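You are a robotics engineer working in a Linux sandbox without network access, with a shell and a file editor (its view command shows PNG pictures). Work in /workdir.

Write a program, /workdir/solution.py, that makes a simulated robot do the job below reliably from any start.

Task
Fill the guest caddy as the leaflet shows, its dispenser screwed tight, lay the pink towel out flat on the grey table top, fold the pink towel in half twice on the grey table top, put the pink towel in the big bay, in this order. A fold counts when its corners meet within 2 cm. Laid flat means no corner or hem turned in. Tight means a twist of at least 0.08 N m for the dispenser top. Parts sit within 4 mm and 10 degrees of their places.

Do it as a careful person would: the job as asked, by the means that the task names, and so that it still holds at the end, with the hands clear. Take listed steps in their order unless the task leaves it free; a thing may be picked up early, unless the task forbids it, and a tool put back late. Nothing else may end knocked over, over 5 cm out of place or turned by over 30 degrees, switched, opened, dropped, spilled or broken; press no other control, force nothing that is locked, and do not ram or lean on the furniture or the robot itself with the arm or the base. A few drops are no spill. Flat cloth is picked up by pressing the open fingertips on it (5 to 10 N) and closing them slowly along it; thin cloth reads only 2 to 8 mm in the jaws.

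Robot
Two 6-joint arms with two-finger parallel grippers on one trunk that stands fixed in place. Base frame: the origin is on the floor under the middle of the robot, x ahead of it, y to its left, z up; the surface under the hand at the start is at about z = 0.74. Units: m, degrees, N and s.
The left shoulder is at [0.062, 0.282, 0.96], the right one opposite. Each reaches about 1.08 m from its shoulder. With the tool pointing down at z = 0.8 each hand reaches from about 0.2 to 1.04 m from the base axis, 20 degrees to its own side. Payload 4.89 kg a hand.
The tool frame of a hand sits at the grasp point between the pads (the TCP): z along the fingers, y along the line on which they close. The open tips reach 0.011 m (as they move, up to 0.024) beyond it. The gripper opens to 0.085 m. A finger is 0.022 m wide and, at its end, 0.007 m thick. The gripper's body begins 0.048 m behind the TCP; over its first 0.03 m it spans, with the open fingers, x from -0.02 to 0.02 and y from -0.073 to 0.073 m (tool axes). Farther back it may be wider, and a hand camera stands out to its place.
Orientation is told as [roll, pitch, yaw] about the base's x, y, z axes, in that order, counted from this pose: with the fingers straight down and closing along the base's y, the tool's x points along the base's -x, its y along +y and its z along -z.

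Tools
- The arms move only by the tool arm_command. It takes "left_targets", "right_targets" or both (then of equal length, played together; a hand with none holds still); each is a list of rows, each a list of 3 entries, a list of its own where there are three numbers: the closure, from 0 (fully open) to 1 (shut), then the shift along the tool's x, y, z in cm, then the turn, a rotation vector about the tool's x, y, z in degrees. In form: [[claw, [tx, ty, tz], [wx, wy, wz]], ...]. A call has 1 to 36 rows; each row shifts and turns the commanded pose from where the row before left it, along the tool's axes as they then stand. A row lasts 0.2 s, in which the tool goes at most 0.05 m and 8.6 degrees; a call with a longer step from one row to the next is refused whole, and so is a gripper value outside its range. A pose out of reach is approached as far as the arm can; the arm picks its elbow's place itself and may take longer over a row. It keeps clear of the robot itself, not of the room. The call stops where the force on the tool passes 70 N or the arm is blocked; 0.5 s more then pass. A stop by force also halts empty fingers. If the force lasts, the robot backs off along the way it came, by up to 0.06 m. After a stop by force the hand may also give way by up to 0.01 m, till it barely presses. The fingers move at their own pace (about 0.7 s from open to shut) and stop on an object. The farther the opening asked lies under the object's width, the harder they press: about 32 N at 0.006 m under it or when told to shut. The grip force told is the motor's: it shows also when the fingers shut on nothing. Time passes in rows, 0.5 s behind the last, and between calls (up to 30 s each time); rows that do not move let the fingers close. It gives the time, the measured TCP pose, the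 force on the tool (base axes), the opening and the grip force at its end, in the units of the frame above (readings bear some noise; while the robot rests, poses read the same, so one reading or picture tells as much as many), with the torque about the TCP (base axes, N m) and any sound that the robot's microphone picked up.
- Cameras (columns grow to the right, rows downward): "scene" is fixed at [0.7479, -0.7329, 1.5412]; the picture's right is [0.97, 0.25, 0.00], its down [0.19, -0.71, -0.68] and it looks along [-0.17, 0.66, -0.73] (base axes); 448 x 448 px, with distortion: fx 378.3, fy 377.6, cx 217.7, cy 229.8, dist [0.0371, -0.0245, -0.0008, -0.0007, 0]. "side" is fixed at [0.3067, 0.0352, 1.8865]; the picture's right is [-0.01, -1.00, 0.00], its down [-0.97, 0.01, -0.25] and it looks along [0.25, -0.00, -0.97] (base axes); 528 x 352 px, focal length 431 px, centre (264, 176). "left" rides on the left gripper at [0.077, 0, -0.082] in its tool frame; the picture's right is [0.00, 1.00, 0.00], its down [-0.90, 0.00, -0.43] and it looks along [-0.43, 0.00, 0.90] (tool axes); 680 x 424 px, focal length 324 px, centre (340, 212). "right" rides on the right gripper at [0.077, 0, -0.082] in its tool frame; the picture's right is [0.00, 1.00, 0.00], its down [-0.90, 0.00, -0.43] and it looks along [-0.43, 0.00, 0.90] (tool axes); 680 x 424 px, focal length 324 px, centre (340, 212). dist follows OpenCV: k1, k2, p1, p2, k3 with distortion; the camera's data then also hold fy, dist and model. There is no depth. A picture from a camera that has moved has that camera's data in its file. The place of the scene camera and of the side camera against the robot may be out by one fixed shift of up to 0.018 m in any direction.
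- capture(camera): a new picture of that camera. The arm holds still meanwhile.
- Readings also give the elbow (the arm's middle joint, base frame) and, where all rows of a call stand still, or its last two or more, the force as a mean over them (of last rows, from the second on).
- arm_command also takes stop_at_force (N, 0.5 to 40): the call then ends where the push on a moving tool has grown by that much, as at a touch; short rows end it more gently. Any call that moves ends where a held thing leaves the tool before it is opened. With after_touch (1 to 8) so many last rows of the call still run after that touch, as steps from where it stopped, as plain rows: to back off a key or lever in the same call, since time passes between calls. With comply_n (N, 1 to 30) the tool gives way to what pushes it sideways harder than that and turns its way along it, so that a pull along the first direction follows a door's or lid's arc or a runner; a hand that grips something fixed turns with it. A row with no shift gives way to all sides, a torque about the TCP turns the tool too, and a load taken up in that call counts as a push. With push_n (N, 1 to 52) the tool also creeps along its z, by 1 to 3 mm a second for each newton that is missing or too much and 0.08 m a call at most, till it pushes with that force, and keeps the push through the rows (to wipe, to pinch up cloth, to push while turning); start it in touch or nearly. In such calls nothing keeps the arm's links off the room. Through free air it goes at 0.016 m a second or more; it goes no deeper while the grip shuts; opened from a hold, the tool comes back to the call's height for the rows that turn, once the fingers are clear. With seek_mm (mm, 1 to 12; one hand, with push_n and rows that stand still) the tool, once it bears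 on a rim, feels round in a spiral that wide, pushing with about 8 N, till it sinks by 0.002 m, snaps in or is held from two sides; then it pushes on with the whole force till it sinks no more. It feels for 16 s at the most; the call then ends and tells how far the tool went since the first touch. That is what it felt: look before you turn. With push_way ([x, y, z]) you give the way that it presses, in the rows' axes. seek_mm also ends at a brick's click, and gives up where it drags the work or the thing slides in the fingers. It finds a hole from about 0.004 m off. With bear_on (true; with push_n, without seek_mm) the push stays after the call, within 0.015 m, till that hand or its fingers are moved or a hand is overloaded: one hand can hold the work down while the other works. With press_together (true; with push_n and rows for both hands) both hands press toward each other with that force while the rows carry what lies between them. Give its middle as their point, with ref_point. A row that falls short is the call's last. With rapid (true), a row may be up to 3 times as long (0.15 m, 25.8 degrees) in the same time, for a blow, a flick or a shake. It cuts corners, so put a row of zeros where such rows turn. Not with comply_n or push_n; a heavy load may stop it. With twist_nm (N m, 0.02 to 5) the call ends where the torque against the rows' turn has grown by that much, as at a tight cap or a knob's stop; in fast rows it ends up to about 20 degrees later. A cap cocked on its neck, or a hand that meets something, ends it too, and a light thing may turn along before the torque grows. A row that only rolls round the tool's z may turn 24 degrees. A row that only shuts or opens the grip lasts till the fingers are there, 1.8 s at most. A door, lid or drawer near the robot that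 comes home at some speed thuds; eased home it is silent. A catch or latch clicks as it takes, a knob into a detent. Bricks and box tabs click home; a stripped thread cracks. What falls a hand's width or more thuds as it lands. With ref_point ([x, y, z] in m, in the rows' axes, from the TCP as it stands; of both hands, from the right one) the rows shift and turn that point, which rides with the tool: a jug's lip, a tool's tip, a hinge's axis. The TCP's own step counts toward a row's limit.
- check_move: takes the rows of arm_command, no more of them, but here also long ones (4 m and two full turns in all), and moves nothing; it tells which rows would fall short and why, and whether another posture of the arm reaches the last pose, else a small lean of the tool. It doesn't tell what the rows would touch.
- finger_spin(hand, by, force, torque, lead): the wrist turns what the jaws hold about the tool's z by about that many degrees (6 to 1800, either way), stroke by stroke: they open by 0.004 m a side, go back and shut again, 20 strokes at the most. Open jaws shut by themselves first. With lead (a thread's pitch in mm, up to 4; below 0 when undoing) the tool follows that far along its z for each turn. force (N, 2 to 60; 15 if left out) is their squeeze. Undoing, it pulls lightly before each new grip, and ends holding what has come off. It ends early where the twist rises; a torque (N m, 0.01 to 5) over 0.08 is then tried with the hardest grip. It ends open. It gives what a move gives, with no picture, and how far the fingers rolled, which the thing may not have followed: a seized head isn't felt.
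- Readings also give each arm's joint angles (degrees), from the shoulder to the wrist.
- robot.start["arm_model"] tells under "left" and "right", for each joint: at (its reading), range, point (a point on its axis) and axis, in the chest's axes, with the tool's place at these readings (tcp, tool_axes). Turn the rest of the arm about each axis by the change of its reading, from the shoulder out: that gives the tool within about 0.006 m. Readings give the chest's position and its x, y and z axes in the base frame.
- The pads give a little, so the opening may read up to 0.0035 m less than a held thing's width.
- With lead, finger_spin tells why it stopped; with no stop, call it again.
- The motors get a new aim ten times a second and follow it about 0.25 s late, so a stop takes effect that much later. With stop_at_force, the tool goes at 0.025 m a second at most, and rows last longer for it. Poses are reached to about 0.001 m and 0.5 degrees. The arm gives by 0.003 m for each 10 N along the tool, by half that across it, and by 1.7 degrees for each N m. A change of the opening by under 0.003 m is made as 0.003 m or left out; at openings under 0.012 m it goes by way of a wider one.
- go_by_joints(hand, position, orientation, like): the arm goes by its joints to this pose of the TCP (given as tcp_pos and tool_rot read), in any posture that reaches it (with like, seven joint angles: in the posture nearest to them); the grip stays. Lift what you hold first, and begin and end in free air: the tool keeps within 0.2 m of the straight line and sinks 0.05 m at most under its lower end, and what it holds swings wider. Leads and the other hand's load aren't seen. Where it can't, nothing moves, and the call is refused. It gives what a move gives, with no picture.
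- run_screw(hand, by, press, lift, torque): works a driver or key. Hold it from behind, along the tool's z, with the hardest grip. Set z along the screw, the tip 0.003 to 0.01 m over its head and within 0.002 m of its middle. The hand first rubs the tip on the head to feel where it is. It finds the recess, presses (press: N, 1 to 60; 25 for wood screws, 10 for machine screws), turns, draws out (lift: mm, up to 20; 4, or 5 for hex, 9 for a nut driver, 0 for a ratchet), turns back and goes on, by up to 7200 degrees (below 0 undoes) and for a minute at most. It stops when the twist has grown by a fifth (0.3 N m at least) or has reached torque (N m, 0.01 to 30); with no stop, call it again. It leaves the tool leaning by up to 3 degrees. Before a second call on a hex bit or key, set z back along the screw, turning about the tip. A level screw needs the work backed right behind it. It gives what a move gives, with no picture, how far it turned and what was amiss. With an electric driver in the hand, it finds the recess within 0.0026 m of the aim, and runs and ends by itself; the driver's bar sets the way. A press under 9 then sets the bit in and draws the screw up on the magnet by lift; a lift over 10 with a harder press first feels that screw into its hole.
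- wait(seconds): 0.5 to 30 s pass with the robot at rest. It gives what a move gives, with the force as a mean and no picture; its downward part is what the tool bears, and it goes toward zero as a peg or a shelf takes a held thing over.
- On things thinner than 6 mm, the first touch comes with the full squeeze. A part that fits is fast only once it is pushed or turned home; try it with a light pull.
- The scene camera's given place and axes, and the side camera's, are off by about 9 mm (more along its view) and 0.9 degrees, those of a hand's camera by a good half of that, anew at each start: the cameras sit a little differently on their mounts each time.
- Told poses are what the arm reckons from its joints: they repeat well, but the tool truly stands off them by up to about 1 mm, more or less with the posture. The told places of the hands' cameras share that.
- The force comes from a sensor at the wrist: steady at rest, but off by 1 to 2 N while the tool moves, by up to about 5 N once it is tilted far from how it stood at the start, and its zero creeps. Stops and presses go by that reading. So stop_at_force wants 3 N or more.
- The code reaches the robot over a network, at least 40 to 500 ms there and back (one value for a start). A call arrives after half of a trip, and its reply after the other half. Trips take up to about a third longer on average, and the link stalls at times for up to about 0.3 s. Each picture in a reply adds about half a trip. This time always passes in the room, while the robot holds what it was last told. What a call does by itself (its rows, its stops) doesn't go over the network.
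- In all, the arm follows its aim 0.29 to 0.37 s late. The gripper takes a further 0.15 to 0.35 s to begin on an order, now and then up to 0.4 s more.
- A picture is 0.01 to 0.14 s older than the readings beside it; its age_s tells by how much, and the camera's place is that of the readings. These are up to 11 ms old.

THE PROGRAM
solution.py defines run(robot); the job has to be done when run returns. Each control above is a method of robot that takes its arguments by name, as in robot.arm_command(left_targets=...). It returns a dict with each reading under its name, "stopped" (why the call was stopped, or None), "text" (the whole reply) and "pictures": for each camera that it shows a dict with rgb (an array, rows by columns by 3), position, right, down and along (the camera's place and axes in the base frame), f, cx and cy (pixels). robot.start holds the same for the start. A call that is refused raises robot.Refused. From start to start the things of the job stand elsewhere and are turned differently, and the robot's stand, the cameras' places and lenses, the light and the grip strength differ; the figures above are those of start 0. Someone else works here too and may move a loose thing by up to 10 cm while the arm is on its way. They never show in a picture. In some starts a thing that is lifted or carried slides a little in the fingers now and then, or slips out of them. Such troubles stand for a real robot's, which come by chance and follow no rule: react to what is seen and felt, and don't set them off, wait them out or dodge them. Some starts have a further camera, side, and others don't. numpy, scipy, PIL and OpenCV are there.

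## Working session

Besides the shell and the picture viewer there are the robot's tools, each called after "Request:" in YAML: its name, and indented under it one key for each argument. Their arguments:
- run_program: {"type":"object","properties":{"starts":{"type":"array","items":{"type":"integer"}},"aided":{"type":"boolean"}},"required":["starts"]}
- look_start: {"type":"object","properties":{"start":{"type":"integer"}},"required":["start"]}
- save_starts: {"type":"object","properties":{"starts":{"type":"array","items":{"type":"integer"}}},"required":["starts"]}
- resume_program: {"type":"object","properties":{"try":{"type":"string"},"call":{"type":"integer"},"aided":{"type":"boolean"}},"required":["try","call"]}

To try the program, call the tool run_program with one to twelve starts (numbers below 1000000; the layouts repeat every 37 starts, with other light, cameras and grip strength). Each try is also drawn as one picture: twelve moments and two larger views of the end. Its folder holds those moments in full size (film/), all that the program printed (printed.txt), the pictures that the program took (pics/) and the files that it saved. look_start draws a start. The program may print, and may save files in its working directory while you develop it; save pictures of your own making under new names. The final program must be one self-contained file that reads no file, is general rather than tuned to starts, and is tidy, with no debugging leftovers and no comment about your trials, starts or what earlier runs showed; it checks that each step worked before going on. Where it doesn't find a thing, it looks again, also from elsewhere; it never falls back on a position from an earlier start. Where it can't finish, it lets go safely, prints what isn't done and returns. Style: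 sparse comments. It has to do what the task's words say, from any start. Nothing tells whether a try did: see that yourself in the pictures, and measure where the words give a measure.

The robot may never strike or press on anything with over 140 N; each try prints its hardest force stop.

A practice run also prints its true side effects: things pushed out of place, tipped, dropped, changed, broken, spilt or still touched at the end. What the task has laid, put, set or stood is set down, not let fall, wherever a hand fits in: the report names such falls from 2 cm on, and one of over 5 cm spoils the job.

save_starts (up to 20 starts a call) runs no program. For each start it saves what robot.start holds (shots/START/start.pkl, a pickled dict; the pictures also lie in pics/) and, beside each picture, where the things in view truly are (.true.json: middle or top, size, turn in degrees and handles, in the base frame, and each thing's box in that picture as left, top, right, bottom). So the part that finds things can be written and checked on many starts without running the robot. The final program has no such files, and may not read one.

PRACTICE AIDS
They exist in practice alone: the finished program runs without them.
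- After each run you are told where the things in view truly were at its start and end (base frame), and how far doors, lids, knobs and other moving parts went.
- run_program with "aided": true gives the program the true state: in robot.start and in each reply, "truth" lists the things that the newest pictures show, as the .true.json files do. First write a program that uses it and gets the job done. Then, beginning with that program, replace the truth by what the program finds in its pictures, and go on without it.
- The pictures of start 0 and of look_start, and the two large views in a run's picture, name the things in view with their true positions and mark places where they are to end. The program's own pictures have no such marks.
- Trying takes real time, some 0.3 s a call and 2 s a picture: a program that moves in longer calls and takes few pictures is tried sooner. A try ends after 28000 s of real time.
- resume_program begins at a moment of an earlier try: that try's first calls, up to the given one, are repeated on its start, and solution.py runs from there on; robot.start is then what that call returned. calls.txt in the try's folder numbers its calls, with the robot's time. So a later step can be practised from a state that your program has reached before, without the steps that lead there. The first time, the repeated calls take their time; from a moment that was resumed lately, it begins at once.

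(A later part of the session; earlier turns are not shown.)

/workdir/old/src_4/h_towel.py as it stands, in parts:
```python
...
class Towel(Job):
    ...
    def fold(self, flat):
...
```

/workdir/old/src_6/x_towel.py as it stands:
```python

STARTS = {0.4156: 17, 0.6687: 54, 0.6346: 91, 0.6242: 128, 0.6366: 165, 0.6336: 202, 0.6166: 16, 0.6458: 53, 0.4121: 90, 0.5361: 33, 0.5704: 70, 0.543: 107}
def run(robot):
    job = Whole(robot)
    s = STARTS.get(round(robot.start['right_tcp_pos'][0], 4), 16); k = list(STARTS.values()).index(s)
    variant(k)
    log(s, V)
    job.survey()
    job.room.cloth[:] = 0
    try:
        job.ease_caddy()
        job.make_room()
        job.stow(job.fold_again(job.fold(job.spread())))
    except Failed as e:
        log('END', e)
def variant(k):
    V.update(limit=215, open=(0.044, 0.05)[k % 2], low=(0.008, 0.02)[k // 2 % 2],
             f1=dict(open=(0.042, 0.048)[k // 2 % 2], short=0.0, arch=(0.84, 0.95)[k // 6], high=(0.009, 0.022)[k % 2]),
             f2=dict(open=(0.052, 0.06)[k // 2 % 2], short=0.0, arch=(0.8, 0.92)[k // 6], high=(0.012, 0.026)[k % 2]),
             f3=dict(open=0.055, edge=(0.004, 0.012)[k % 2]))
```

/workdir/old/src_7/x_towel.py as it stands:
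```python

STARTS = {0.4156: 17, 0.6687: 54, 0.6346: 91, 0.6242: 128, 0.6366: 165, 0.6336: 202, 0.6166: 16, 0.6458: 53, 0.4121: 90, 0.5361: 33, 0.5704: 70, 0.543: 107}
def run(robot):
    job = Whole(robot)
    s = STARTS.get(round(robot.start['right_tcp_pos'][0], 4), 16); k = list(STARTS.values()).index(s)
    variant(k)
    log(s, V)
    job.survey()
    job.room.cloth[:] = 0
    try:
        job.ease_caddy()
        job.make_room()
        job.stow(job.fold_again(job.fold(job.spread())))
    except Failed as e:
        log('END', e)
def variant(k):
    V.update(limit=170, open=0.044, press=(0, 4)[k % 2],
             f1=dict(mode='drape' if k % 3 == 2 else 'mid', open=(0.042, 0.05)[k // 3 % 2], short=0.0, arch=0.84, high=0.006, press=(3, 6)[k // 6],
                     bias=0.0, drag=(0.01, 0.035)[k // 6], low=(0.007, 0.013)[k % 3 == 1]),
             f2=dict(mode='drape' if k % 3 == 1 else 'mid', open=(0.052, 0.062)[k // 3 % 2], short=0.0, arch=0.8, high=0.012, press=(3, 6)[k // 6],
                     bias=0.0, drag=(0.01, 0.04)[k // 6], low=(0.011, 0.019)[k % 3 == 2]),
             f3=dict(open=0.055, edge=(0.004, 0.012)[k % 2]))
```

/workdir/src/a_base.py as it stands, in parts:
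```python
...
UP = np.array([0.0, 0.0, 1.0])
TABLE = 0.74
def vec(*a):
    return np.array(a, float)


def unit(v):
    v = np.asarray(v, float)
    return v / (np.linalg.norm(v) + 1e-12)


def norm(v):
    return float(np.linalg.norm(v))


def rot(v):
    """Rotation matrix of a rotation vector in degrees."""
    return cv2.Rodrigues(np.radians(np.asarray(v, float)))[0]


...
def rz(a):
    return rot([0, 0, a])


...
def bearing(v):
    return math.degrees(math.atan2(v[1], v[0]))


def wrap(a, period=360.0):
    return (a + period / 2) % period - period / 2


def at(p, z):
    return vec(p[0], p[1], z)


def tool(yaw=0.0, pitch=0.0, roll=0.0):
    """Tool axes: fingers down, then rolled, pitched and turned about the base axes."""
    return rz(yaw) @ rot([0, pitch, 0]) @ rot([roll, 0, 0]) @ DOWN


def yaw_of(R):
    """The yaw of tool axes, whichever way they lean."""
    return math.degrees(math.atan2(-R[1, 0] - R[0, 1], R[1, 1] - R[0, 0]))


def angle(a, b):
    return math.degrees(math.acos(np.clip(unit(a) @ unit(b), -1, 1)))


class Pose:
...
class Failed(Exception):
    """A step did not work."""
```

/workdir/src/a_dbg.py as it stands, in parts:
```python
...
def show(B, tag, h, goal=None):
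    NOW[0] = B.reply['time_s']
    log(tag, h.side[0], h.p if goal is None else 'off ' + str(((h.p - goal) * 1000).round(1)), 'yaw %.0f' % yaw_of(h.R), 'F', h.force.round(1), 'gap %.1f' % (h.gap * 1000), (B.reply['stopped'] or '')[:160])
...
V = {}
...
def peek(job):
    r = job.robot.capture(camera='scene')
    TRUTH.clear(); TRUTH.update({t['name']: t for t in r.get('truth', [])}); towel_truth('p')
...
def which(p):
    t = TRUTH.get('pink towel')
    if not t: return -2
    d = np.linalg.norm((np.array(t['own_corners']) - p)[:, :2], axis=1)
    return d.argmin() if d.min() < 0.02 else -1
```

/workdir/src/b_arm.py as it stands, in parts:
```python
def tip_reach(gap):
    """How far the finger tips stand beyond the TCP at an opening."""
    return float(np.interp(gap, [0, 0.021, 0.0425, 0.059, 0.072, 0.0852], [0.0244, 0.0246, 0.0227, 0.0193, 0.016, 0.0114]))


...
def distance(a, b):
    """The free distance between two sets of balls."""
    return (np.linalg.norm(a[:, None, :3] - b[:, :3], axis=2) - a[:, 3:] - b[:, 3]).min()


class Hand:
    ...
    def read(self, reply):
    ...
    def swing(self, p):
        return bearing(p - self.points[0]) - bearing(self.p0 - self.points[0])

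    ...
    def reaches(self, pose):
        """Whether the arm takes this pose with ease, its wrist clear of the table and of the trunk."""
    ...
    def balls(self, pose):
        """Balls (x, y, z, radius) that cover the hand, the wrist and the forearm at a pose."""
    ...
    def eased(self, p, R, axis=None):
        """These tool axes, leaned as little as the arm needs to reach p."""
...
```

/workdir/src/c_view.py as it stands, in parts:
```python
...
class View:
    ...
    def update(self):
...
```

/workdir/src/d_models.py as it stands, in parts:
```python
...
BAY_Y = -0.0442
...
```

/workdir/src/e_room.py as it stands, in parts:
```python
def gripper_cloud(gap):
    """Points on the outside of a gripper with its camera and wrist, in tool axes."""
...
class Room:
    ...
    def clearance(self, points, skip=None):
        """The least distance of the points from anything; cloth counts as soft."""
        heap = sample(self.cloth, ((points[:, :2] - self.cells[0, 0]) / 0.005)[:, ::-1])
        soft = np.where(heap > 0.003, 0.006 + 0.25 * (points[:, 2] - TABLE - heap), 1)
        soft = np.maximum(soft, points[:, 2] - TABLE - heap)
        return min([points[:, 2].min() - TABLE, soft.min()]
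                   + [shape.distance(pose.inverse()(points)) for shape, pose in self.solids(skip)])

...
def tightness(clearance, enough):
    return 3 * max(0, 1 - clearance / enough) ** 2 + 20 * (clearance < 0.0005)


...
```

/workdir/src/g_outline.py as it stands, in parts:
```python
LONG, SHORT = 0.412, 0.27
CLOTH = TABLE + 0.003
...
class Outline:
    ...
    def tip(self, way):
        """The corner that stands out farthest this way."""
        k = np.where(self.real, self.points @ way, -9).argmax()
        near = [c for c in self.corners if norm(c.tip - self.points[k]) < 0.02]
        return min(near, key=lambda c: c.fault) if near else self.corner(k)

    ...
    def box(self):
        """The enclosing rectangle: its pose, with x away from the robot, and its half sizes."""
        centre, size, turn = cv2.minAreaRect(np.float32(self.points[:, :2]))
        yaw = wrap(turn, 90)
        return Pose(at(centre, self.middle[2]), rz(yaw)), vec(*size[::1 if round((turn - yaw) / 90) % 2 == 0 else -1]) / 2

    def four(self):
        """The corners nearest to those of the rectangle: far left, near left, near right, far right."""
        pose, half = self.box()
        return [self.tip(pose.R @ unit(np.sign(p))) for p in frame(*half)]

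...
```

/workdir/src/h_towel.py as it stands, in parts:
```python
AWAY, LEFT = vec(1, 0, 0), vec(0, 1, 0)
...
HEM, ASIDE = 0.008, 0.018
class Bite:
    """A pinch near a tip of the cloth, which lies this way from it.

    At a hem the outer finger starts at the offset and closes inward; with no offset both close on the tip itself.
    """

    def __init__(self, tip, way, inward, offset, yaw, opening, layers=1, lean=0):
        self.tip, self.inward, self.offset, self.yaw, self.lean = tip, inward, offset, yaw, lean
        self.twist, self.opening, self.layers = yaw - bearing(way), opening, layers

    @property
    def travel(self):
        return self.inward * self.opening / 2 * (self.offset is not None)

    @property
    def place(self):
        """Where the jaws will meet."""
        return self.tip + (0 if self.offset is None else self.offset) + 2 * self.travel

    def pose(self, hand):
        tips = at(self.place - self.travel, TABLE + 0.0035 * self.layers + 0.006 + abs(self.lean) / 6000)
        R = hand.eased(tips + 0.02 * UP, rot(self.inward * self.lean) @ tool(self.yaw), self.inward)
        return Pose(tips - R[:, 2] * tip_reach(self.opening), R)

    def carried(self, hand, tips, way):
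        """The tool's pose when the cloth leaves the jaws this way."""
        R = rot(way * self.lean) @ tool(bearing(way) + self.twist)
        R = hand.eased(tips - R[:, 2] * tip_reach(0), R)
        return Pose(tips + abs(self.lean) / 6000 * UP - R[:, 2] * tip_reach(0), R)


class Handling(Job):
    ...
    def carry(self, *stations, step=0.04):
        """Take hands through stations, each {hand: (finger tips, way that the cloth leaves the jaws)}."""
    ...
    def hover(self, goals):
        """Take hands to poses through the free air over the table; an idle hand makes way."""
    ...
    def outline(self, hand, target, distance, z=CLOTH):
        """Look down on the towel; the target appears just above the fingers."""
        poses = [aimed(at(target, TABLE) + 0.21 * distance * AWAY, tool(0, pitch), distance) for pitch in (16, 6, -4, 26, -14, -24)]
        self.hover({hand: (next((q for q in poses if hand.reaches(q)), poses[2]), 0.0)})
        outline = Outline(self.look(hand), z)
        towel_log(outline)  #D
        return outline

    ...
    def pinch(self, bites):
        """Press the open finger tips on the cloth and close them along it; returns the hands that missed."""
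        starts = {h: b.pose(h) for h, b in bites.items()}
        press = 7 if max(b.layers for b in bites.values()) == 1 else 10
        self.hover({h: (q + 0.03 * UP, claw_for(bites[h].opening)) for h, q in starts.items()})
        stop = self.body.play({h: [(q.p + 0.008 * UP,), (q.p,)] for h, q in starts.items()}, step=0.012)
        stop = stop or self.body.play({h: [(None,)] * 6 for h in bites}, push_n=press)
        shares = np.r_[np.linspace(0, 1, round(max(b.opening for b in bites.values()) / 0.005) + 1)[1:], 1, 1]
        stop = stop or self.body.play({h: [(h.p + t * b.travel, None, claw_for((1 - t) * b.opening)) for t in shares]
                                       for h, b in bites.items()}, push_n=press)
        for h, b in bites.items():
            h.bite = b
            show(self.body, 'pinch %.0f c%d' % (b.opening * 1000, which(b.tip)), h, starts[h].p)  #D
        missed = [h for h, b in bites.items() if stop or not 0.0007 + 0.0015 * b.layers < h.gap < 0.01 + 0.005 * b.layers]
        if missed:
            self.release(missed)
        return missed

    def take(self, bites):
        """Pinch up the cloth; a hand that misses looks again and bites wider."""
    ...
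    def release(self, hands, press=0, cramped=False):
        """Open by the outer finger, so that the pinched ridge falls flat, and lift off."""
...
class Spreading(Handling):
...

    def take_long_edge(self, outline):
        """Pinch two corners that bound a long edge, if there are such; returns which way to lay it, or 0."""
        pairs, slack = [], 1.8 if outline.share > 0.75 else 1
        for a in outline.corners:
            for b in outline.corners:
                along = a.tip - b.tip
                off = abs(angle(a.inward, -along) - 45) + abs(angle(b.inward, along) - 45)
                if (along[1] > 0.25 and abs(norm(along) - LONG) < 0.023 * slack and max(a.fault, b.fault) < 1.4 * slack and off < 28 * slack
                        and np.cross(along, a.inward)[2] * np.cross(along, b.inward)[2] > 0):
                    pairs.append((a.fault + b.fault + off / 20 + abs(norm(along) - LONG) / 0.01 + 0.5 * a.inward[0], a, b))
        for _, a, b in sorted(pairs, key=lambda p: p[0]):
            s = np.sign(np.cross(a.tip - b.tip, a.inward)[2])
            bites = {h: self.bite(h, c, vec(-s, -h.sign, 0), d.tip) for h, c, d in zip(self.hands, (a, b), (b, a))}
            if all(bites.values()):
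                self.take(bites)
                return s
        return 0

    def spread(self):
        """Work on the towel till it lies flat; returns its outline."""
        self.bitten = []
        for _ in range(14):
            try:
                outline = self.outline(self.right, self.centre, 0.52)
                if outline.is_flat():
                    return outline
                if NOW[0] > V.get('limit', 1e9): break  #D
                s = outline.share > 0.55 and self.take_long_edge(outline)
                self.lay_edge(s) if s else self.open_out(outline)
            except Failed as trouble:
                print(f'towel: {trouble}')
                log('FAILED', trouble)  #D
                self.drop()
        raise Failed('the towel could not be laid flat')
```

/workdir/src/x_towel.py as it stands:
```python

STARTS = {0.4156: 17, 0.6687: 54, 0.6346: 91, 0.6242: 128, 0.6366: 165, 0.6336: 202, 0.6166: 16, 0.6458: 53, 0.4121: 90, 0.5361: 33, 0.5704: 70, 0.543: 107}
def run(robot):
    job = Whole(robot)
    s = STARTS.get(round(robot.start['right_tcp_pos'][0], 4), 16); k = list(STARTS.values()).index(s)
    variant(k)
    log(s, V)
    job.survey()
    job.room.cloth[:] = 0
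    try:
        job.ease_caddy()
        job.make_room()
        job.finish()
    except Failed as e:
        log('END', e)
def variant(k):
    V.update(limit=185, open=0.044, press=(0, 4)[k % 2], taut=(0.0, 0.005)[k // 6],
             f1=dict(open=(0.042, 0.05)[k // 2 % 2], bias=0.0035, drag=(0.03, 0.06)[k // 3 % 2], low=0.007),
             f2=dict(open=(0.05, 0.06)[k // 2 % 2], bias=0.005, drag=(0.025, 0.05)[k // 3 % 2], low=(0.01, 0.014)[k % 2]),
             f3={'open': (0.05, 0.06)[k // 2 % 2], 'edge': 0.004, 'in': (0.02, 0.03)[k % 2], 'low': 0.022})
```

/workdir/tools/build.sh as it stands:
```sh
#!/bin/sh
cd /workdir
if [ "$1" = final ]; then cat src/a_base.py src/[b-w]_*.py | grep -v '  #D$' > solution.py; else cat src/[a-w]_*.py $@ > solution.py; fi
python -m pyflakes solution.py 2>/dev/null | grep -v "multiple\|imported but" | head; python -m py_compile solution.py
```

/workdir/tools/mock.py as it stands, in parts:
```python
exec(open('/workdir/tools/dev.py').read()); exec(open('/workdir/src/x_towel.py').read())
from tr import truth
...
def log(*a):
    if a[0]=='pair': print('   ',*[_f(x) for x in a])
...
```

View /workdir/v/m.png

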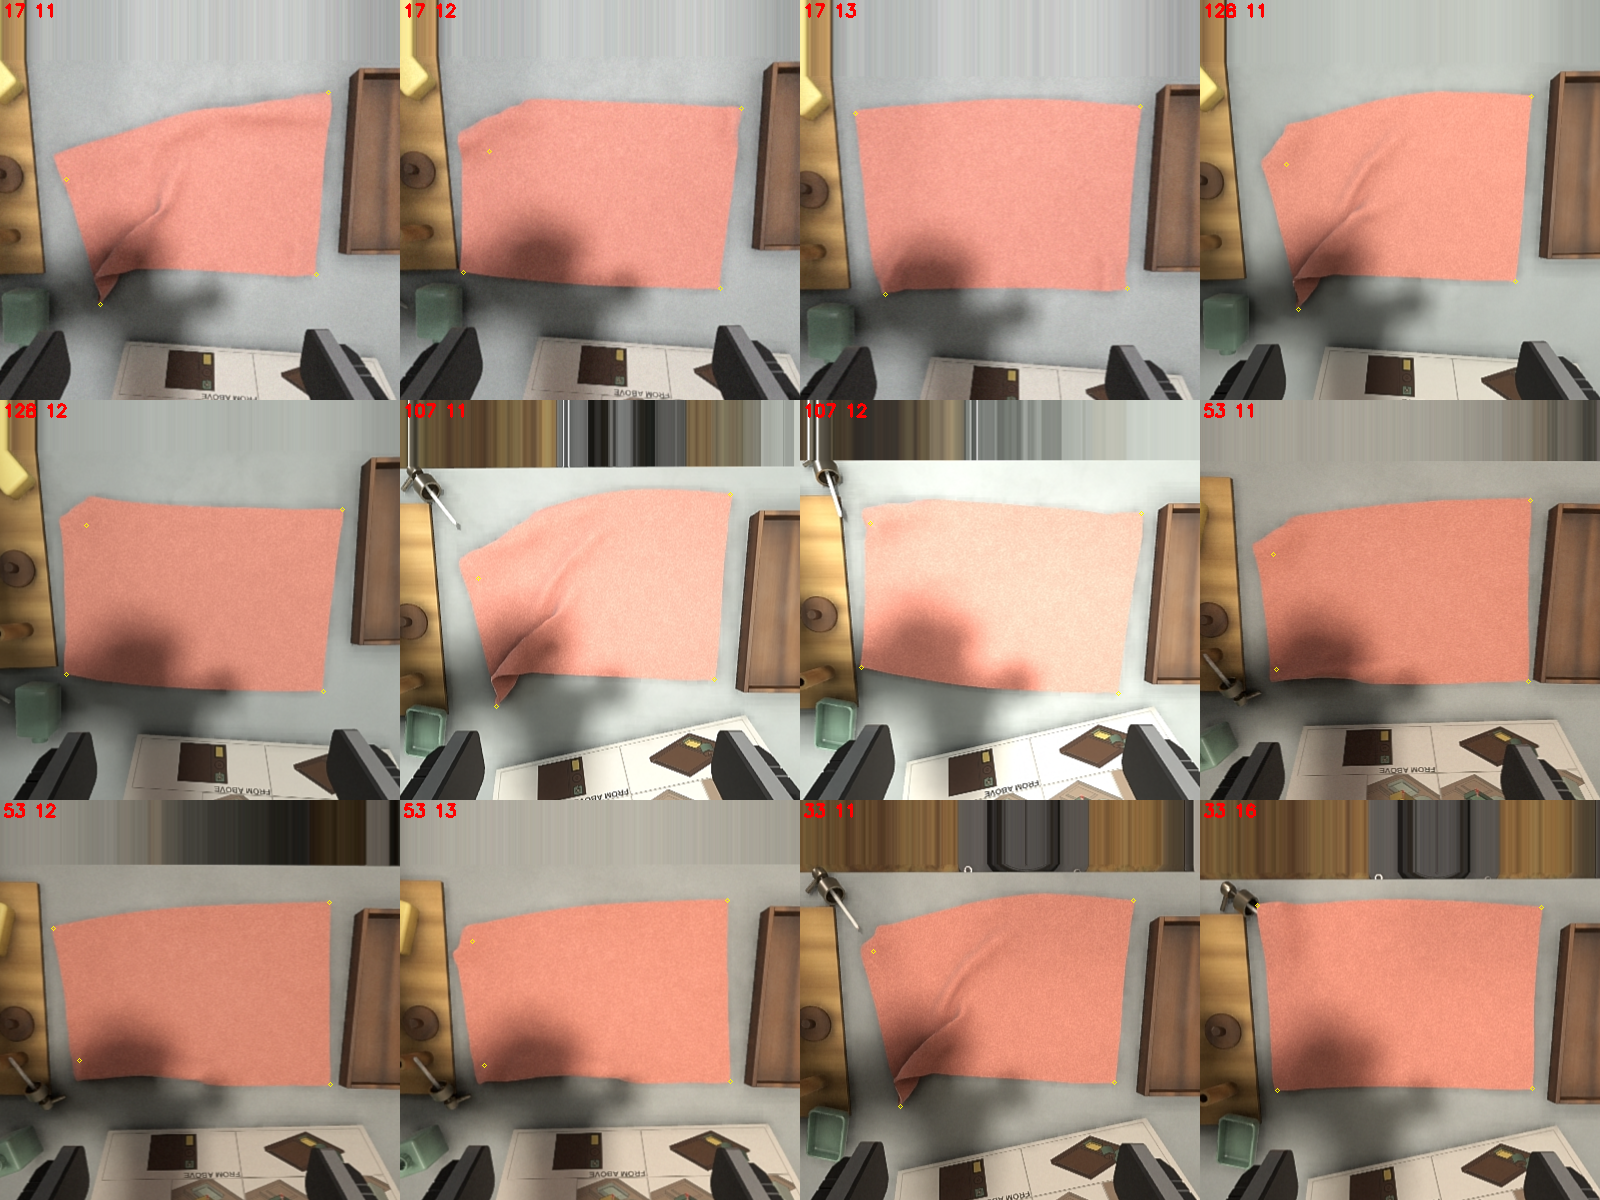

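```bash
cd /workdir; for s in 17 90 33 70; do grep -B1 "  O .*area [1]\.0" runs/023_start$s/log.txt | grep -v "^--" | cut -c1-200 | sed 's/^ *[0-9]* *//'; done; cat src/e_room.py | sed -n 1,144p
```

```text
T [[0.659,-0.39,0.743],[0.474,-0.333,0.743],[0.419,0.043,0.743],[0.691,0.024,0.744]] 0.960 0.765 sides [0.194,0.38,0.273,0.415]
O [0.545,-0.176] -3.6 [0.281,0.425] area 1.003 whole  [0.451,-0.379]:2.0 [0.659,-0.396]:0.8 [0.693,0.023]:0.6 [0.418,0.045]:1.2
T [[0.663,-0.342,0.743],[0.392,-0.367,0.743],[0.386,0.051,0.743],[0.657,0.046,0.744]] 0.980 0.756 sides [0.272,0.418,0.271,0.388]
O [0.518,-0.157] 0.2 [0.287,0.42] area 1.015 whole  [0.389,-0.367]:0.7 [0.664,-0.344]:1.0 [0.659,0.045]:0.7 [0.387,0.054]:0.7
T [[0.698,-0.368,0.744],[0.428,-0.368,0.743],[0.422,0.035,0.743],[0.694,0.05,0.745]] 1.000 0.752 sides [0.27,0.403,0.272,0.418]
O [0.564,-0.16] -0.3 [0.287,0.422] area 1.038 whole FLAT [0.424,-0.369]:0.8 [0.697,-0.372]:0.5 [0.697,0.052]:0.9 [0.422,0.041]:1.2
T [[0.597,-0.343,0.743],[0.346,-0.345,0.743],[0.3,0.051,0.743],[0.572,0.059,0.744]] 0.980 0.753 sides [0.251,0.399,0.272,0.403]
O [0.444,-0.151] 3.5 [0.283,0.419] area 1.014 whole  [0.349,-0.367]:2.7 [0.598,-0.347]:1.4 [0.571,0.057]:1.0 [0.299,0.05]:0.5
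T [[0.577,-0.348,0.747],[0.306,-0.363,0.743],[0.301,0.054,0.743],[0.571,0.049,0.744]] 0.990 0.754 sides [0.271,0.417,0.27,0.397]
O [0.432,-0.155] 0.6 [0.288,0.419] area 1.019 whole FLAT [0.304,-0.367]:0.6 [0.58,-0.356]:1.7 [0.571,0.048]:0.7 [0.301,0.052]:0.9
T [[0.709,-0.314,0.743],[0.438,-0.317,0.764],[0.437,0.092,0.746],[0.706,0.097,0.744]] 0.980 0.764 sides [0.272,0.409,0.269,0.411]
O [0.567,-0.114] 0.1 [0.285,0.425] area 1.036 whole  [0.428,-0.328]:1.0 [0.71,-0.319]:0.7 [0.708,0.098]:0.8 [0.436,0.096]:0.8
T [[0.733,-0.29,0.743],[0.467,-0.311,0.761],[0.431,0.1,0.743],[0.702,0.115,0.743]] 0.990 0.761 sides [0.267,0.413,0.271,0.406]
O [0.577,-0.1] 3.7 [0.287,0.425] area 1.038 whole FLAT [0.46,-0.318]:1.6 [0.734,-0.292]:1.5 [0.705,0.115]:0.7 [0.43,0.104]:0.5


def gripper_cloud(gap):
    """Points on the outside of a gripper with its camera and wrist, in tool axes."""
    tip, y = tip_reach(gap), gap / 2
    heights = vec(0, 6, 13, 21, 29, 37, 44, 51, 60) / 1000
    outer = y + np.interp(heights, [0, 0.018, 0.037, 0.048], [0.0075, 0.011, 0.02, 0.033])
    points = [(x * (1 + 6 * h), s * b, tip - h) for h, o in zip(heights, outer) for b in (y, (y + o) / 2, o)
              for x in (-0.011, 0, 0.011) for s in (-1, 1)]
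    points += [(x, b, -0.048) for x in (-0.02, 0, 0.02) for b in np.linspace(-y - 0.03, y + 0.03, 9)]
    points += [(x, b, z) for x in (-0.02, 0.02) for b in (-0.07, 0.07) for z in (-0.062, -0.08)]
    points += [(x, b, z) for x in (0.055, 0.08, 0.105) for b in (-0.025, 0, 0.025) for z in (-0.068, -0.105)]
    return np.vstack([points] + [ring(r, z, n=14) for r, z in ((0.04, -0.078), (0.045, -0.12), (0.05, -0.17), (0.06, -0.24))])


class Room:
    """What is known to stand on the table."""

    def __init__(self):
        self.caddy = self.board = self.leaflet = None
        self.parts = {}
        self.cells = lattice((0.1, -1.0), (1.1, 0.6), 0.005)
        self.cloth = np.zeros(self.cells.shape[:2], np.float32)

    def map_cloth(self, views):
        self.cloth[:] = 0
        for colour, top in (('pink', 0.04), ('blue', 0.11)):
            mask = np.uint8(colour_map(views, colour, self.cells, TABLE + 0.012) > 0.45)
            inside = cv2.distanceTransform(mask, cv2.DIST_L2, 3) * 0.005
            self.cloth = np.maximum(self.cloth, np.minimum(top, inside * (0.4 + 8 * top)))

    def solids(self, skip=None):
        fixed = [(WALLS, self.caddy), (BOARD, self.board), (POST, self.board), (EASEL, self.leaflet)]
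        return [s for s in fixed if s[1]] + [(SHAPES[n], p) for n, p in self.parts.items() if n != skip]

    def near(self, name, p):
        """The things close to p that may hide the part there."""
        return [(s, q) for s, q in self.solids(name) if s not in (EASEL, BOARD) and s.distance(q.inverse()(p[None])) < 0.029]

    def clearance(self, points, skip=None):
        """The least distance of the points from anything; cloth counts as soft."""
        heap = sample(self.cloth, ((points[:, :2] - self.cells[0, 0]) / 0.005)[:, ::-1])
        soft = np.where(heap > 0.003, 0.006 + 0.25 * (points[:, 2] - TABLE - heap), 1)
        soft = np.maximum(soft, points[:, 2] - TABLE - heap)
        return min([points[:, 2].min() - TABLE, soft.min()]
                   + [shape.distance(pose.inverse()(points)) for shape, pose in self.solids(skip)])

    def goal(self, name):
        """Where a part belongs."""
        if name in WELL_X:
            return self.caddy @ Pose([WELL_X[name], WELL_Y, FLOOR])
        under, height = SEATS[name]
        return Pose(at(self.parts[under].p, TABLE + FLOOR + height), rz(self.parts[under].yaw) if name == 'soap' else np.eye(3))

    def in_bay(self, name):
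        p = self.caddy.inverse()(self.parts[name](0, 0, MIDDLE[name]))
        return abs(p[0]) < 0.125 and abs(p[1] - BAY_Y) < 0.09


SEATS = {'pump': ('bottle', 0.085), 'lid': ('jar', 0.0526), 'soap': ('holder', 0.003)}
SAME_AFTER = {'bottle': 90, 'pump': 45, 'jar': 30, 'lid': 30, 'holder': 180, 'soap': 180}
# Where the jaws may close: middle, bearings of the closing line, width, how far the tips may pass the middle, cost.
ROUND, SQUARE, ACROSS, ALONG = range(0, 360, 15), range(0, 360, 90), (90, 270), (0, 180)
GRIPS = {
    'bottle': [((0, 0, 0.058), SQUARE, 0.05, (0.016, 0.006), 0), ((0, 0, 0.042), SQUARE, 0.05, (0.014,), 0.1),
               ((0, 0, 0.0865), ROUND, 0.0238, (0.004,), 2)],
    'pump': [((0, 0, 0.0083), ROUND, 0.0318, (0.009, 0.005), 0), ((0, 0, 0.037), ROUND, 0.0192, (0.005,), 2.5)],
    'jar': [((0, 0, 0.04), ROUND, 0.054, (0.012, 0), 0)],
    'lid': [((0, 0, 0.021), ROUND, 0.0146, (0.0045,), 0)],
    'holder': [((x, 0, 0.016), ACROSS, 0.0556, (0.009, 0.0035), 40 * abs(x)) for x in (0, -0.012, 0.012, -0.024, 0.024)]
              + [((0, y, 0.016), ACROSS, 0.003, (0.007,), 3) for y in (-0.0263, 0.0263)],
    'soap': [((x, 0, 0.02), ACROSS, 0.0428, (0.011, 0.004, -0.002), 40 * abs(x)) for x in (0, -0.01, 0.01, -0.02, 0.02)]
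            + [((0, 0, 0.02), ALONG, 0.0706, (0.011,), 2)],
}


class Grasp:
    """A hold on a part (the tool in the part's axes), and where the part is to go in it."""

    def __init__(self, hold, width, cost):
        self.hold, self.width, self.cost = hold, width, cost
        self.opening = self.goal = None


def grasps(hand, name, pose):
    back = pose.inverse()
    for middle, bearings, width, depths, cost in GRIPS[name]:
        for y in (pose.R @ heading(b) for b in bearings):
            if abs(y[2]) > 0.55:
                continue
            for lean in (0, -12, 12, -25, 25, -38, 38, -48, 48):
                z = rot(y * lean) @ unit(y * y[2] - UP)
                R = np.c_[np.cross(y, z), y, z]
                turned = abs(wrap(yaw_of(R) - hand.swing(pose.p) / 2))
                for k, depth in enumerate(depths):
                    hold = back @ Pose(pose(middle) + z * (depth - tip_reach(width)), R)
                    yield Grasp(hold, width, cost + 0.5 * k + 0.025 * angle(z, -UP) + 2 * abs(y[2]) + (turned / 130) ** 2)


def tightness(clearance, enough):
    return 3 * max(0, 1 - clearance / enough) ** 2 + 20 * (clearance < 0.0005)


def plan_grasp(room, hand, other, name, goals, avoid=()):
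    """The best hold that takes the part from where it is to one of the goals (pose, cost)."""
    pose, shape = room.parts[name], SHAPES[name]
    best, least = None, 30
    for g in sorted(grasps(hand, name, pose), key=lambda g: g.cost):
        if g.cost + min(extra for _, extra in goals) >= least:
            break
        start = pose @ g.hold
        options = []
        for goal, extra in goals:
            end = goal @ g.hold
            lean = angle(end.R[:, 2], -UP)
            if lean < 60:
                options.append((extra + 0.015 * lean + abs(wrap(yaw_of(end.R) - yaw_of(start.R))) / 300
                                + (wrap(yaw_of(end.R) - hand.swing(end.p) / 2) / 130) ** 2, goal))
        options.sort(key=lambda o: o[0])
        cost = g.cost + sum(3 for a in avoid if angle(a.hold.R[:, 1], g.hold.R[:, 1]) % 160 < 20)
        if not options or cost + options[0][0] >= least:
            continue
        fits = []
        for spare in (0.016, 0.009):
            opening = min(max(g.width + spare, 0.02), 0.085)
            cloud = gripper_cloud(opening)
            own = shape.distance(g.hold(cloud))
            around = min(room.clearance(start(cloud), name), room.clearance(start(gripper_cloud(g.width)), name))
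            fits.append((tightness(around, 0.007) + tightness(own, 0.003) + 60 * (0.016 - spare), opening))
        extra, g.opening = min(fits)
        cost += extra
        if cost + options[0][0] >= least or not (hand.reaches(start) and hand.reaches(start + 0.1 * UP)):
            continue
        for extra, goal in options:
            end = goal @ g.hold
            if cost + extra >= least:
                break
            extra += tightness(min(room.clearance(end(gripper_cloud(g.width + w)), name) for w in (0, 0.008)), 0.003)
            apart = norm((end(0, 0, -0.24) - other)[:2]) > 0.24
            if cost + extra < least and apart and hand.reaches(end) and hand.reaches(end + 0.08 * UP):
                best, least, g.goal = g, cost + extra, goal
    if best:
        best.cost = least
    return best
```

```bash
cd /workdir; cp -r src old/src_8; python - <<'E'
import re
p='src/h_towel.py'; s=open(p).read()
s=s.replace('''    At a hem the outer finger starts at the offset and closes inward; with no offset both close on the tip itself.
    """

    def __init__(self, tip, way, inward, offset, yaw, opening, layers=1, lean=0):
        self.tip, self.inward, self.offset, self.yaw, self.lean = tip, inward, offset, yaw, lean
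        self.twist, self.opening, self.layers = yaw - bearing(way), opening, layers

    @property
    def travel(self):
        return self.inward * self.opening / 2 * (self.offset is not None)

    @property
    def place(self):
        """Where the jaws will meet."""
        return self.tip + (0 if self.offset is None else self.offset) + 2 * self.travel

    def pose(self, hand):
        tips = at(self.place - self.travel, TABLE + 0.0035 * self.layers + 0.006 + abs(self.lean) / 6000)
        R = hand.eased(tips + 0.02 * UP, rot(self.inward * self.lean) @ tool(self.yaw), self.inward)
        return Pose(tips - R[:, 2] * tip_reach(self.opening), R)
''','''    At an edge the outer finger starts at the offset and closes inward; with no offset both close on the tip itself.
    The tool may lean about the closing line, and tilt so that the outer finger scoops under a thick edge.
    """

    def __init__(self, tip, way, inward, offset, yaw, opening, layers=1, lean=0, tilt=0):
        self.tip, self.inward, self.offset, self.yaw, self.lean, self.tilt = tip, inward, offset, yaw, lean, tilt
        self.twist, self.opening, self.layers = yaw - bearing(way), opening, layers

    @property
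    def travel(self):
        """The tool's way while it closes."""
        return rot(np.cross(UP, self.inward) * self.tilt) @ self.inward * self.opening / 2 * (self.offset is not None)

    def pose(self, hand):
        height = 0.0035 * self.layers + 0.006 + abs(self.lean) / 6000 - self.travel[2] / 2
        tips = at(self.tip if self.offset is None else self.tip + self.offset + self.travel, TABLE + height)
        R = rot(np.cross(self.inward, UP) * self.tilt) @ rot(self.inward * self.lean) @ tool(self.yaw)
        R = hand.eased(tips + 0.02 * UP, R, self.inward)
        return Pose(tips - R[:, 2] * tip_reach(self.opening), R)
''')
s=s.replace('''            show(self.body, 'pinch %.0f c%d' % (b.opening * 1000, which(b.tip)), h, starts[h].p)  #D
''','''            show(self.body, 'pinch %.0f c%d' % (b.opening * 1000, which(b.tip)), h, starts[h].p); log('  at', h.side[0], self.tips(h) * 1000)  #D
''')
s=s.replace('''    def take_long_edge(self, outline):
        """Pinch two corners that bound a long edge, if there are such; returns which way to lay it, or 0."""''','''    def take_long_edge(self, outline, last):
        """Pinch two corners that bound a long edge, rather not that held last; returns which way to lay it, or 0."""''')
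s=s.replace('''abs(norm(along) - LONG) / 0.01 + 0.5 * a.inward[0], a, b))''','''abs(norm(along) - LONG) / 0.01 + 1.5 * last * -a.inward[0], a, b))''')
s=s.replace('''        self.bitten = []
        for _ in range(14):''','''        self.bitten, s = [], 0
        for _ in range(14):''')
s=s.replace("self.take_long_edge(outline)\n","self.take_long_edge(outline, s)\n")
open(p,'w').write(s)
E
cat > src/i_fold.py <<'E'


class Folding(Spreading):
    """Folding the towel and putting it away, with both hands on a fold."""

    def pair(self, ends, way, stations, offset, opening, layers, tilt=0):
        """Pinches for the hands at two places, in which the arms manage the stations (middle, way) together."""
        best = (99, None)
        for order in (ends, ends[::-1]):
            choices = []
            for h, p, q in zip(self.hands, order, order[::-1]):
                choices.append([])
                for side, lean in itertools.product((90, -90), (0, 12, 24, 34, -12, -24)):
                    bite = Bite(p, way, way, offset, bearing(way) + side, opening, layers, lean * np.sign(np.cross(way, UP) @ (p - q)), tilt)
                    try:
                        poses = [bite.pose(h)] + [bite.carried(h, m + rz(bearing(w) - bearing(way)) @ (p - q) / 2, w) for m, w in stations]
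                    except Failed:
                        continue
                    poses.append(poses[-1] + (0.06 * UP - 0.03 * stations[-1][1]))
                    rolls = [wrap(yaw_of(q.R) - h.swing(q(0, 0, -0.24))) for q in poses]
                    clouds = [q(gripper_cloud(gap)) for q, gap in zip(poses, [opening] + [0.01] * (len(poses) - 3) + [0.035, 0.035])]
                    room = min(self.room.clearance(c[c[:, 2] > TABLE + 0.033]) for c in clouds)
                    if np.abs(np.diff(rolls)).max() < 120 and room > 0.002:
                        leans = [abs(angle(q.R[:, 2], -UP) - tilt * (q is poses[0])) for q in poses]
                        cost = (max(leans) ** 2 / 500 + np.ptp(leans) / 20 + (max(np.abs(rolls)) / 170) ** 2 + tightness(room, 0.012)
                                + (not h.reaches(poses[-1])))
                        choices[-1].append((bite, cost, [h.balls(q) for q in poses]))
            for (a, first, one), (b, second, other) in itertools.product(*choices):
                apart = min(distance(*balls) for balls in zip(one, other))
                cost = first + second + tightness(apart - 0.018, 0.03)
                if apart > 0.02 and cost < best[0]:
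                    best = (cost, {self.left: a, self.right: b})
                    note = (apart, order is ends)  #D
        if not best[1]:
            raise Failed('the hands cannot take the towel together')
        log('pair', best[0], *note, *['%.0f/%.0f' % (wrap(b.yaw), b.lean) for b in best[1].values()])  #D
        return best[1]

    def shift(self, ends, way, lifting, laying, *bite):
        """Pinch the cloth at both ends of a line and take that line through stations (middle, way) that end on a surface."""
        self.take(self.pair(ends, way, lifting[1:] + laying[::3] + laying[-1:], *bite))
        span = (self.tips(self.left) - self.tips(self.right)) * (1, 1, 0)
        span += V['taut'] * unit(span)
        for stations, step in ((lifting[:1], 0.025), (lifting[1:], 0.025), (laying, 0.014)):
            self.carry(*[{h: (m + h.sign * rz(bearing(w) - bearing(way)) @ span / 2, w) for h in self.hands} for m, w in stations], step=step)
            if len(stations) > 1: peek(self)  #D
        self.release(self.hands, cramped=bite[0] is not None)
        self.hover({})

    def halve(self, outline, foot, way, length, layers, P):
        """Lift the cloth by its middle line and lay both halves down together, their hems trailing this way."""
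        tips = sorted((c.tip for c in outline.four()), key=lambda p: (p - outline.middle) @ np.cross(UP, way))
        log('  four', np.array(tips)[:, :2] * 1000)  #D
        ends = [(tips[0] + tips[1]) / 2, (tips[2] + tips[3]) / 2]
        along = unit(ends[1] - ends[0])
        way, level = np.cross(along, UP), way
        ends = [p + s * along + P['bias'] * way for p, s in zip(ends, P['aside'])]
        middle, hang, drag = at(sum(ends) / 2, TABLE), length / 2 - 0.012, P['drag']
        lifting = [(middle + z * UP, way) for z in (0.03, 0.07, hang + 0.035)] + [(foot + 0.03 * level + (hang + 0.025) * UP, level)]
        path = ((-0.025, hang + 0.01), (0, hang - 0.002), (0.7 * drag, hang - 0.012), (0.7 * drag + 0.35 * hang, 0.8 * hang),
                (0.7 * drag + 0.7 * hang, 0.48 * hang), (0.7 * drag + 0.93 * hang, max(0.17 * hang, P['low'] + 0.006)),
                (0.8 * drag + hang, P['low'] + 0.002), (drag + hang, P['low']))
        self.shift(ends, way, lifting, [(foot - d * level + z * UP, level) for d, z in path], None, P['open'], layers)
        return self.outline(self.right, foot - (length / 4 + drag) * level, P['far'], CLOTH + 0.004 * layers)

    def stow(self, packet, level):
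        """Lift the packet by its back, turn it, and draw it over the caddy's wall into the bay."""
        room, (pose, half), P = self.room, packet.box(), V['f3']
        log('  four', np.array([c.tip[:2] for c in packet.four()]) * 1000)  #D
        way, turned = pose.R[:, 0] * level[0], -room.caddy.R[:, 1]
        back = at(pose.p - half[0] * way, TABLE)
        ends = [back + s * (half[1] - ASIDE - 0.01) * pose.R[:, 1] for s in (1, -1)]
        deep = P['open'] * math.cos(math.radians(P['tilt'])) - P['edge']
        hang = 2 * half[0] - deep + 0.008
        middle, wall = back + deep * way, room.caddy(0, -0.1335, 0)
        high, above = (hang + 0.035) * UP, wall + 0.06 * turned
        lifting = [(middle + 0.03 * UP, way), (middle + 0.02 * way + 0.07 * UP, way), (middle + 0.04 * way + high, way)]
        lifting += [((1 - t) * (middle + 0.04 * way) + t * above + high, rz(t * wrap(bearing(turned) - bearing(way))) @ way) for t in (0.33, 0.67, 1)]
        path = ((-0.03, hang + 0.014), (0.015, hang + 0.012), (0.55 * hang, 0.02 + 0.65 * hang), (hang, 0.045), (hang + P['in'] - 0.004, P['low'] + 0.006), (hang + P['in'], P['low']))
        self.shift(ends, way, lifting, [(wall - d * turned + z * UP, turned) for d, z in path], -P['edge'] * way, P['open'], 4, P['tilt'])
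        return self.outline(self.left, room.caddy(0.0, BAY_Y - 0.02, 0), 0.4, CLOTH + 0.012)

    def finish(self):
        flat, (x, y, _) = self.spread(), self.centre
        piece = self.halve(flat, vec(x, y + 0.18, TABLE), LEFT, LONG, 1, V['f1'])
        packet = self.halve(piece, vec(min(self.far - 0.025, max(x + 0.13, 0.6)), piece.middle[1], TABLE), AWAY, SHORT, 2, V['f2'])
        self.stow(packet, AWAY)
E
python - <<'E'
p='/workdir/src/x_towel.py'; s=open(p).read()
s=s[:s.index('def variant')]+'''def variant(k):
    V.update(limit=215, open=0.044, press=(0, 4)[k % 2], taut=(0.0, -0.003)[k // 6],
             f1=dict(open=0.046, bias=0.0075, drag=0.04, low=0.007, aside=(0.018, -0.018), far=0.46),
             f2=dict(open=(0.05, 0.06)[k // 2 % 2], bias=0.008, drag=0.05, low=(0.012, 0.026)[k % 2], aside=(0.022, -0.028), far=0.36),
             f3={'open': (0.055, 0.065)[k // 3 % 2], 'edge': 0.004, 'in': 0.022, 'low': 0.026, 'tilt': (12, 22, 30)[k % 3]})
'''
open(p,'w').write(s)
E
grep -n "edge" old/src_8/i_fold.py | cut -c1-160; cat /tmp/m2.py | head -70
```

```text
70:        hang = 2 * half[0] - P['edge'] - P['open'] + 0.008
71:        middle, wall = back + (P['edge'] + P['open']) * way, room.caddy(0, -0.1335, 0)
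76:        self.shift(ends, way, P['edge'] * way, P['open'], 4, lifting, [(wall - d * turned + z * UP, turned) for d, z in path])
src=open('/workdir/tools/mock.py').read()
src=src.replace("def keep(*a): pass","""def keep(*a): pass
import traceback
_ap=Body.apart
def ap(self,poses):
    d=_ap(self,poses)
    if d<0.015:
        a,b=(h.balls(poses.get(h,h.pose)) for h in (self.left,self.right))
        D=(np.linalg.norm(a[:,None,:3]-b[:,:3],axis=2)-a[:,3:]-b[:,3]); i=np.unravel_index(D.argmin(),D.shape)
        print('apart %.3f'%d,i,[(poses.get(h,h.pose).p.round(2).tolist(),round(yaw_of(poses.get(h,h.pose).R)),round(angle(poses.get(h,h.pose).R[:,2],-UP))) for h in (self.left,self.right)],[f.name for f in traceback.extract_stack()[-7:-2]])
    return max(d,0.02)
Body.apart=ap
""")
exec(src)
```

```bash
cd /workdir; tools/build.sh src/x_towel.py; timeout 500 python /tmp/m2.py "[(16,0),(16,1),(16,5),(14,2),(14,5),(9,2),(33,2),(33,4),(0,5),(3,2)]" f 2>&1 | cut -c1-200 | tail -60; tools/build.sh src/x_towel.py
```

```text
    pair 0.378 0.083 True -0/12 -0/-0
  call 18 [('left', 'reach', (0.58, -0.25, 0.97), 0)] 1
    pair 0.676 0.039 False -90/-0 90/0
    pair 2.449 0.051 True 90/-12 90/12
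  call 30 [('right', 'reach', (0.41, -0.21, 0.82), 93), ('right', 'reach', (0.41, -0.21, 0.83), 93)] 2
  call 31 [('right', 'reach', (0.41, -0.21, 0.79), 93), ('right', 'reach', (0.41, -0.21, 0.8), 93)] 2
  call 32 [('right', 'reach', (0.41, -0.21, 0.79), 93)] 1
  call 33 [('right', 'reach', (0.41, -0.21, 0.78), 93)] 1
  time 124.09999999999998 calls 39 5
start 14 [ 0.444 -0.16   0.74 ] 0.215 0.624 [-0.395  0.075]
    pair 0.377 0.084 True -0/12 -0/-0
  call 18 [('left', 'reach', (0.57, -0.25, 0.97), 0)] 1
    pair 0.706 0.039 False -90/-0 90/0
    pair 2.565 0.051 True 90/-12 90/12
  call 30 [('right', 'reach', (0.4, -0.21, 0.82), 93), ('right', 'reach', (0.4, -0.21, 0.83), 93), ('right', 'reach', (0.4, -0.21, 0.85), 93)] 3
  call 31 [('right', 'reach', (0.4, -0.21, 0.79), 93), ('right', 'reach', (0.4, -0.21, 0.8), 93)] 2
  call 32 [('right', 'reach', (0.4, -0.21, 0.79), 93)] 1
  call 33 [('right', 'reach', (0.4, -0.21, 0.78), 93), ('right', 'reach', (0.41, -0.21, 0.78), 93)] 2
  time 124.29999999999998 calls 39 5
start 14 [ 0.444 -0.16   0.74 ] 0.215 0.624 [-0.395  0.075]
    pair 0.377 0.084 True -0/12 -0/-0
  call 18 [('left', 'reach', (0.57, -0.25, 0.97), 0)] 1
    pair 0.706 0.039 False -90/-0 90/0
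    pair 2.562 0.051 True 90/-12 90/12
  call 30 [('right', 'reach', (0.4, -0.21, 0.82), 93), ('right', 'reach', (0.4, -0.21, 0.83), 93)] 2
  call 31 [('right', 'reach', (0.4, -0.21, 0.79), 93), ('right', 'reach', (0.4, -0.21, 0.8), 93)] 2
  call 32 [('right', 'reach', (0.4, -0.21, 0.79), 93)] 1
  call 33 [('right', 'reach', (0.41, -0.21, 0.78), 93)] 1
  time 124.09999999999998 calls 39 5
start 9 [ 0.373 -0.16   0.74 ] 0.215 0.553 [-0.395  0.075]
    pair 0.448 0.074 False -0/-0 -0/12
    pair 0.655 0.039 False -90/-0 90/0
    pair 2.900 0.055 True 90/-24 90/0
  call 30 [('right', 'reach', (0.36, -0.21, 0.81), 90), ('right', 'reach', (0.36, -0.21, 0.83), 90)] 2
  call 31 [('right', 'reach', (0.36, -0.21, 0.78), 90), ('right', 'reach', (0.36, -0.21, 0.79), 90), ('right', 'reach', (0.36, -0.21, 0.8), 90)] 3
  call 32 [('right', 'reach', (0.36, -0.21, 0.78), 90)] 1
  call 33 [('right', 'reach', (0.36, -0.21, 0.78), 90)] 1
  time 123.29999999999998 calls 39 5
start 33 [ 0.586 -0.111  0.74 ] 0.415 0.766 [-0.346  0.124]
    pair 0.360 0.076 True -0/0 -0/-12
  call 18 [('left', 'reach', (0.7, -0.2, 0.92), 0), ('left', 'reach', (0.7, -0.2, 0.97), 0)] 2
    pair 0.721 0.039 False -90/-0 90/0
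    pair 2.443 0.048 True 90/-12 90/12
  time 124.29999999999998 calls 39 5
start 33 [ 0.586 -0.111  0.74 ] 0.415 0.766 [-0.346  0.124]
    pair 0.360 0.076 True -0/0 -0/-12
  call 18 [('left', 'reach', (0.7, -0.2, 0.92), 0), ('left', 'reach', (0.7, -0.2, 0.97), 0)] 2
    pair 0.721 0.039 False -90/-0 90/0
    pair 2.346 0.050 True 90/-12 90/12
  time 123.89999999999998 calls 39 5
start 0 [ 0.542 -0.16   0.74 ] 0.315 0.769 [-0.395  0.075]
    pair 0.385 0.073 False -0/-0 -0/12
    pair 0.651 0.039 False -90/-0 90/0
    pair 2.385 0.051 True 90/-12 90/12
  time 124.09999999999998 calls 39 5
start 3 [ 0.484 -0.06   0.74 ] 0.265 0.664 [-0.295  0.175]
    pair 0.410 0.077 True -0/12 -0/-0
    pair 0.639 0.039 False -90/-0 90/0
    pair 2.734 0.042 True 90/-12 90/12
  time 124.29999999999998 calls 39 5
```

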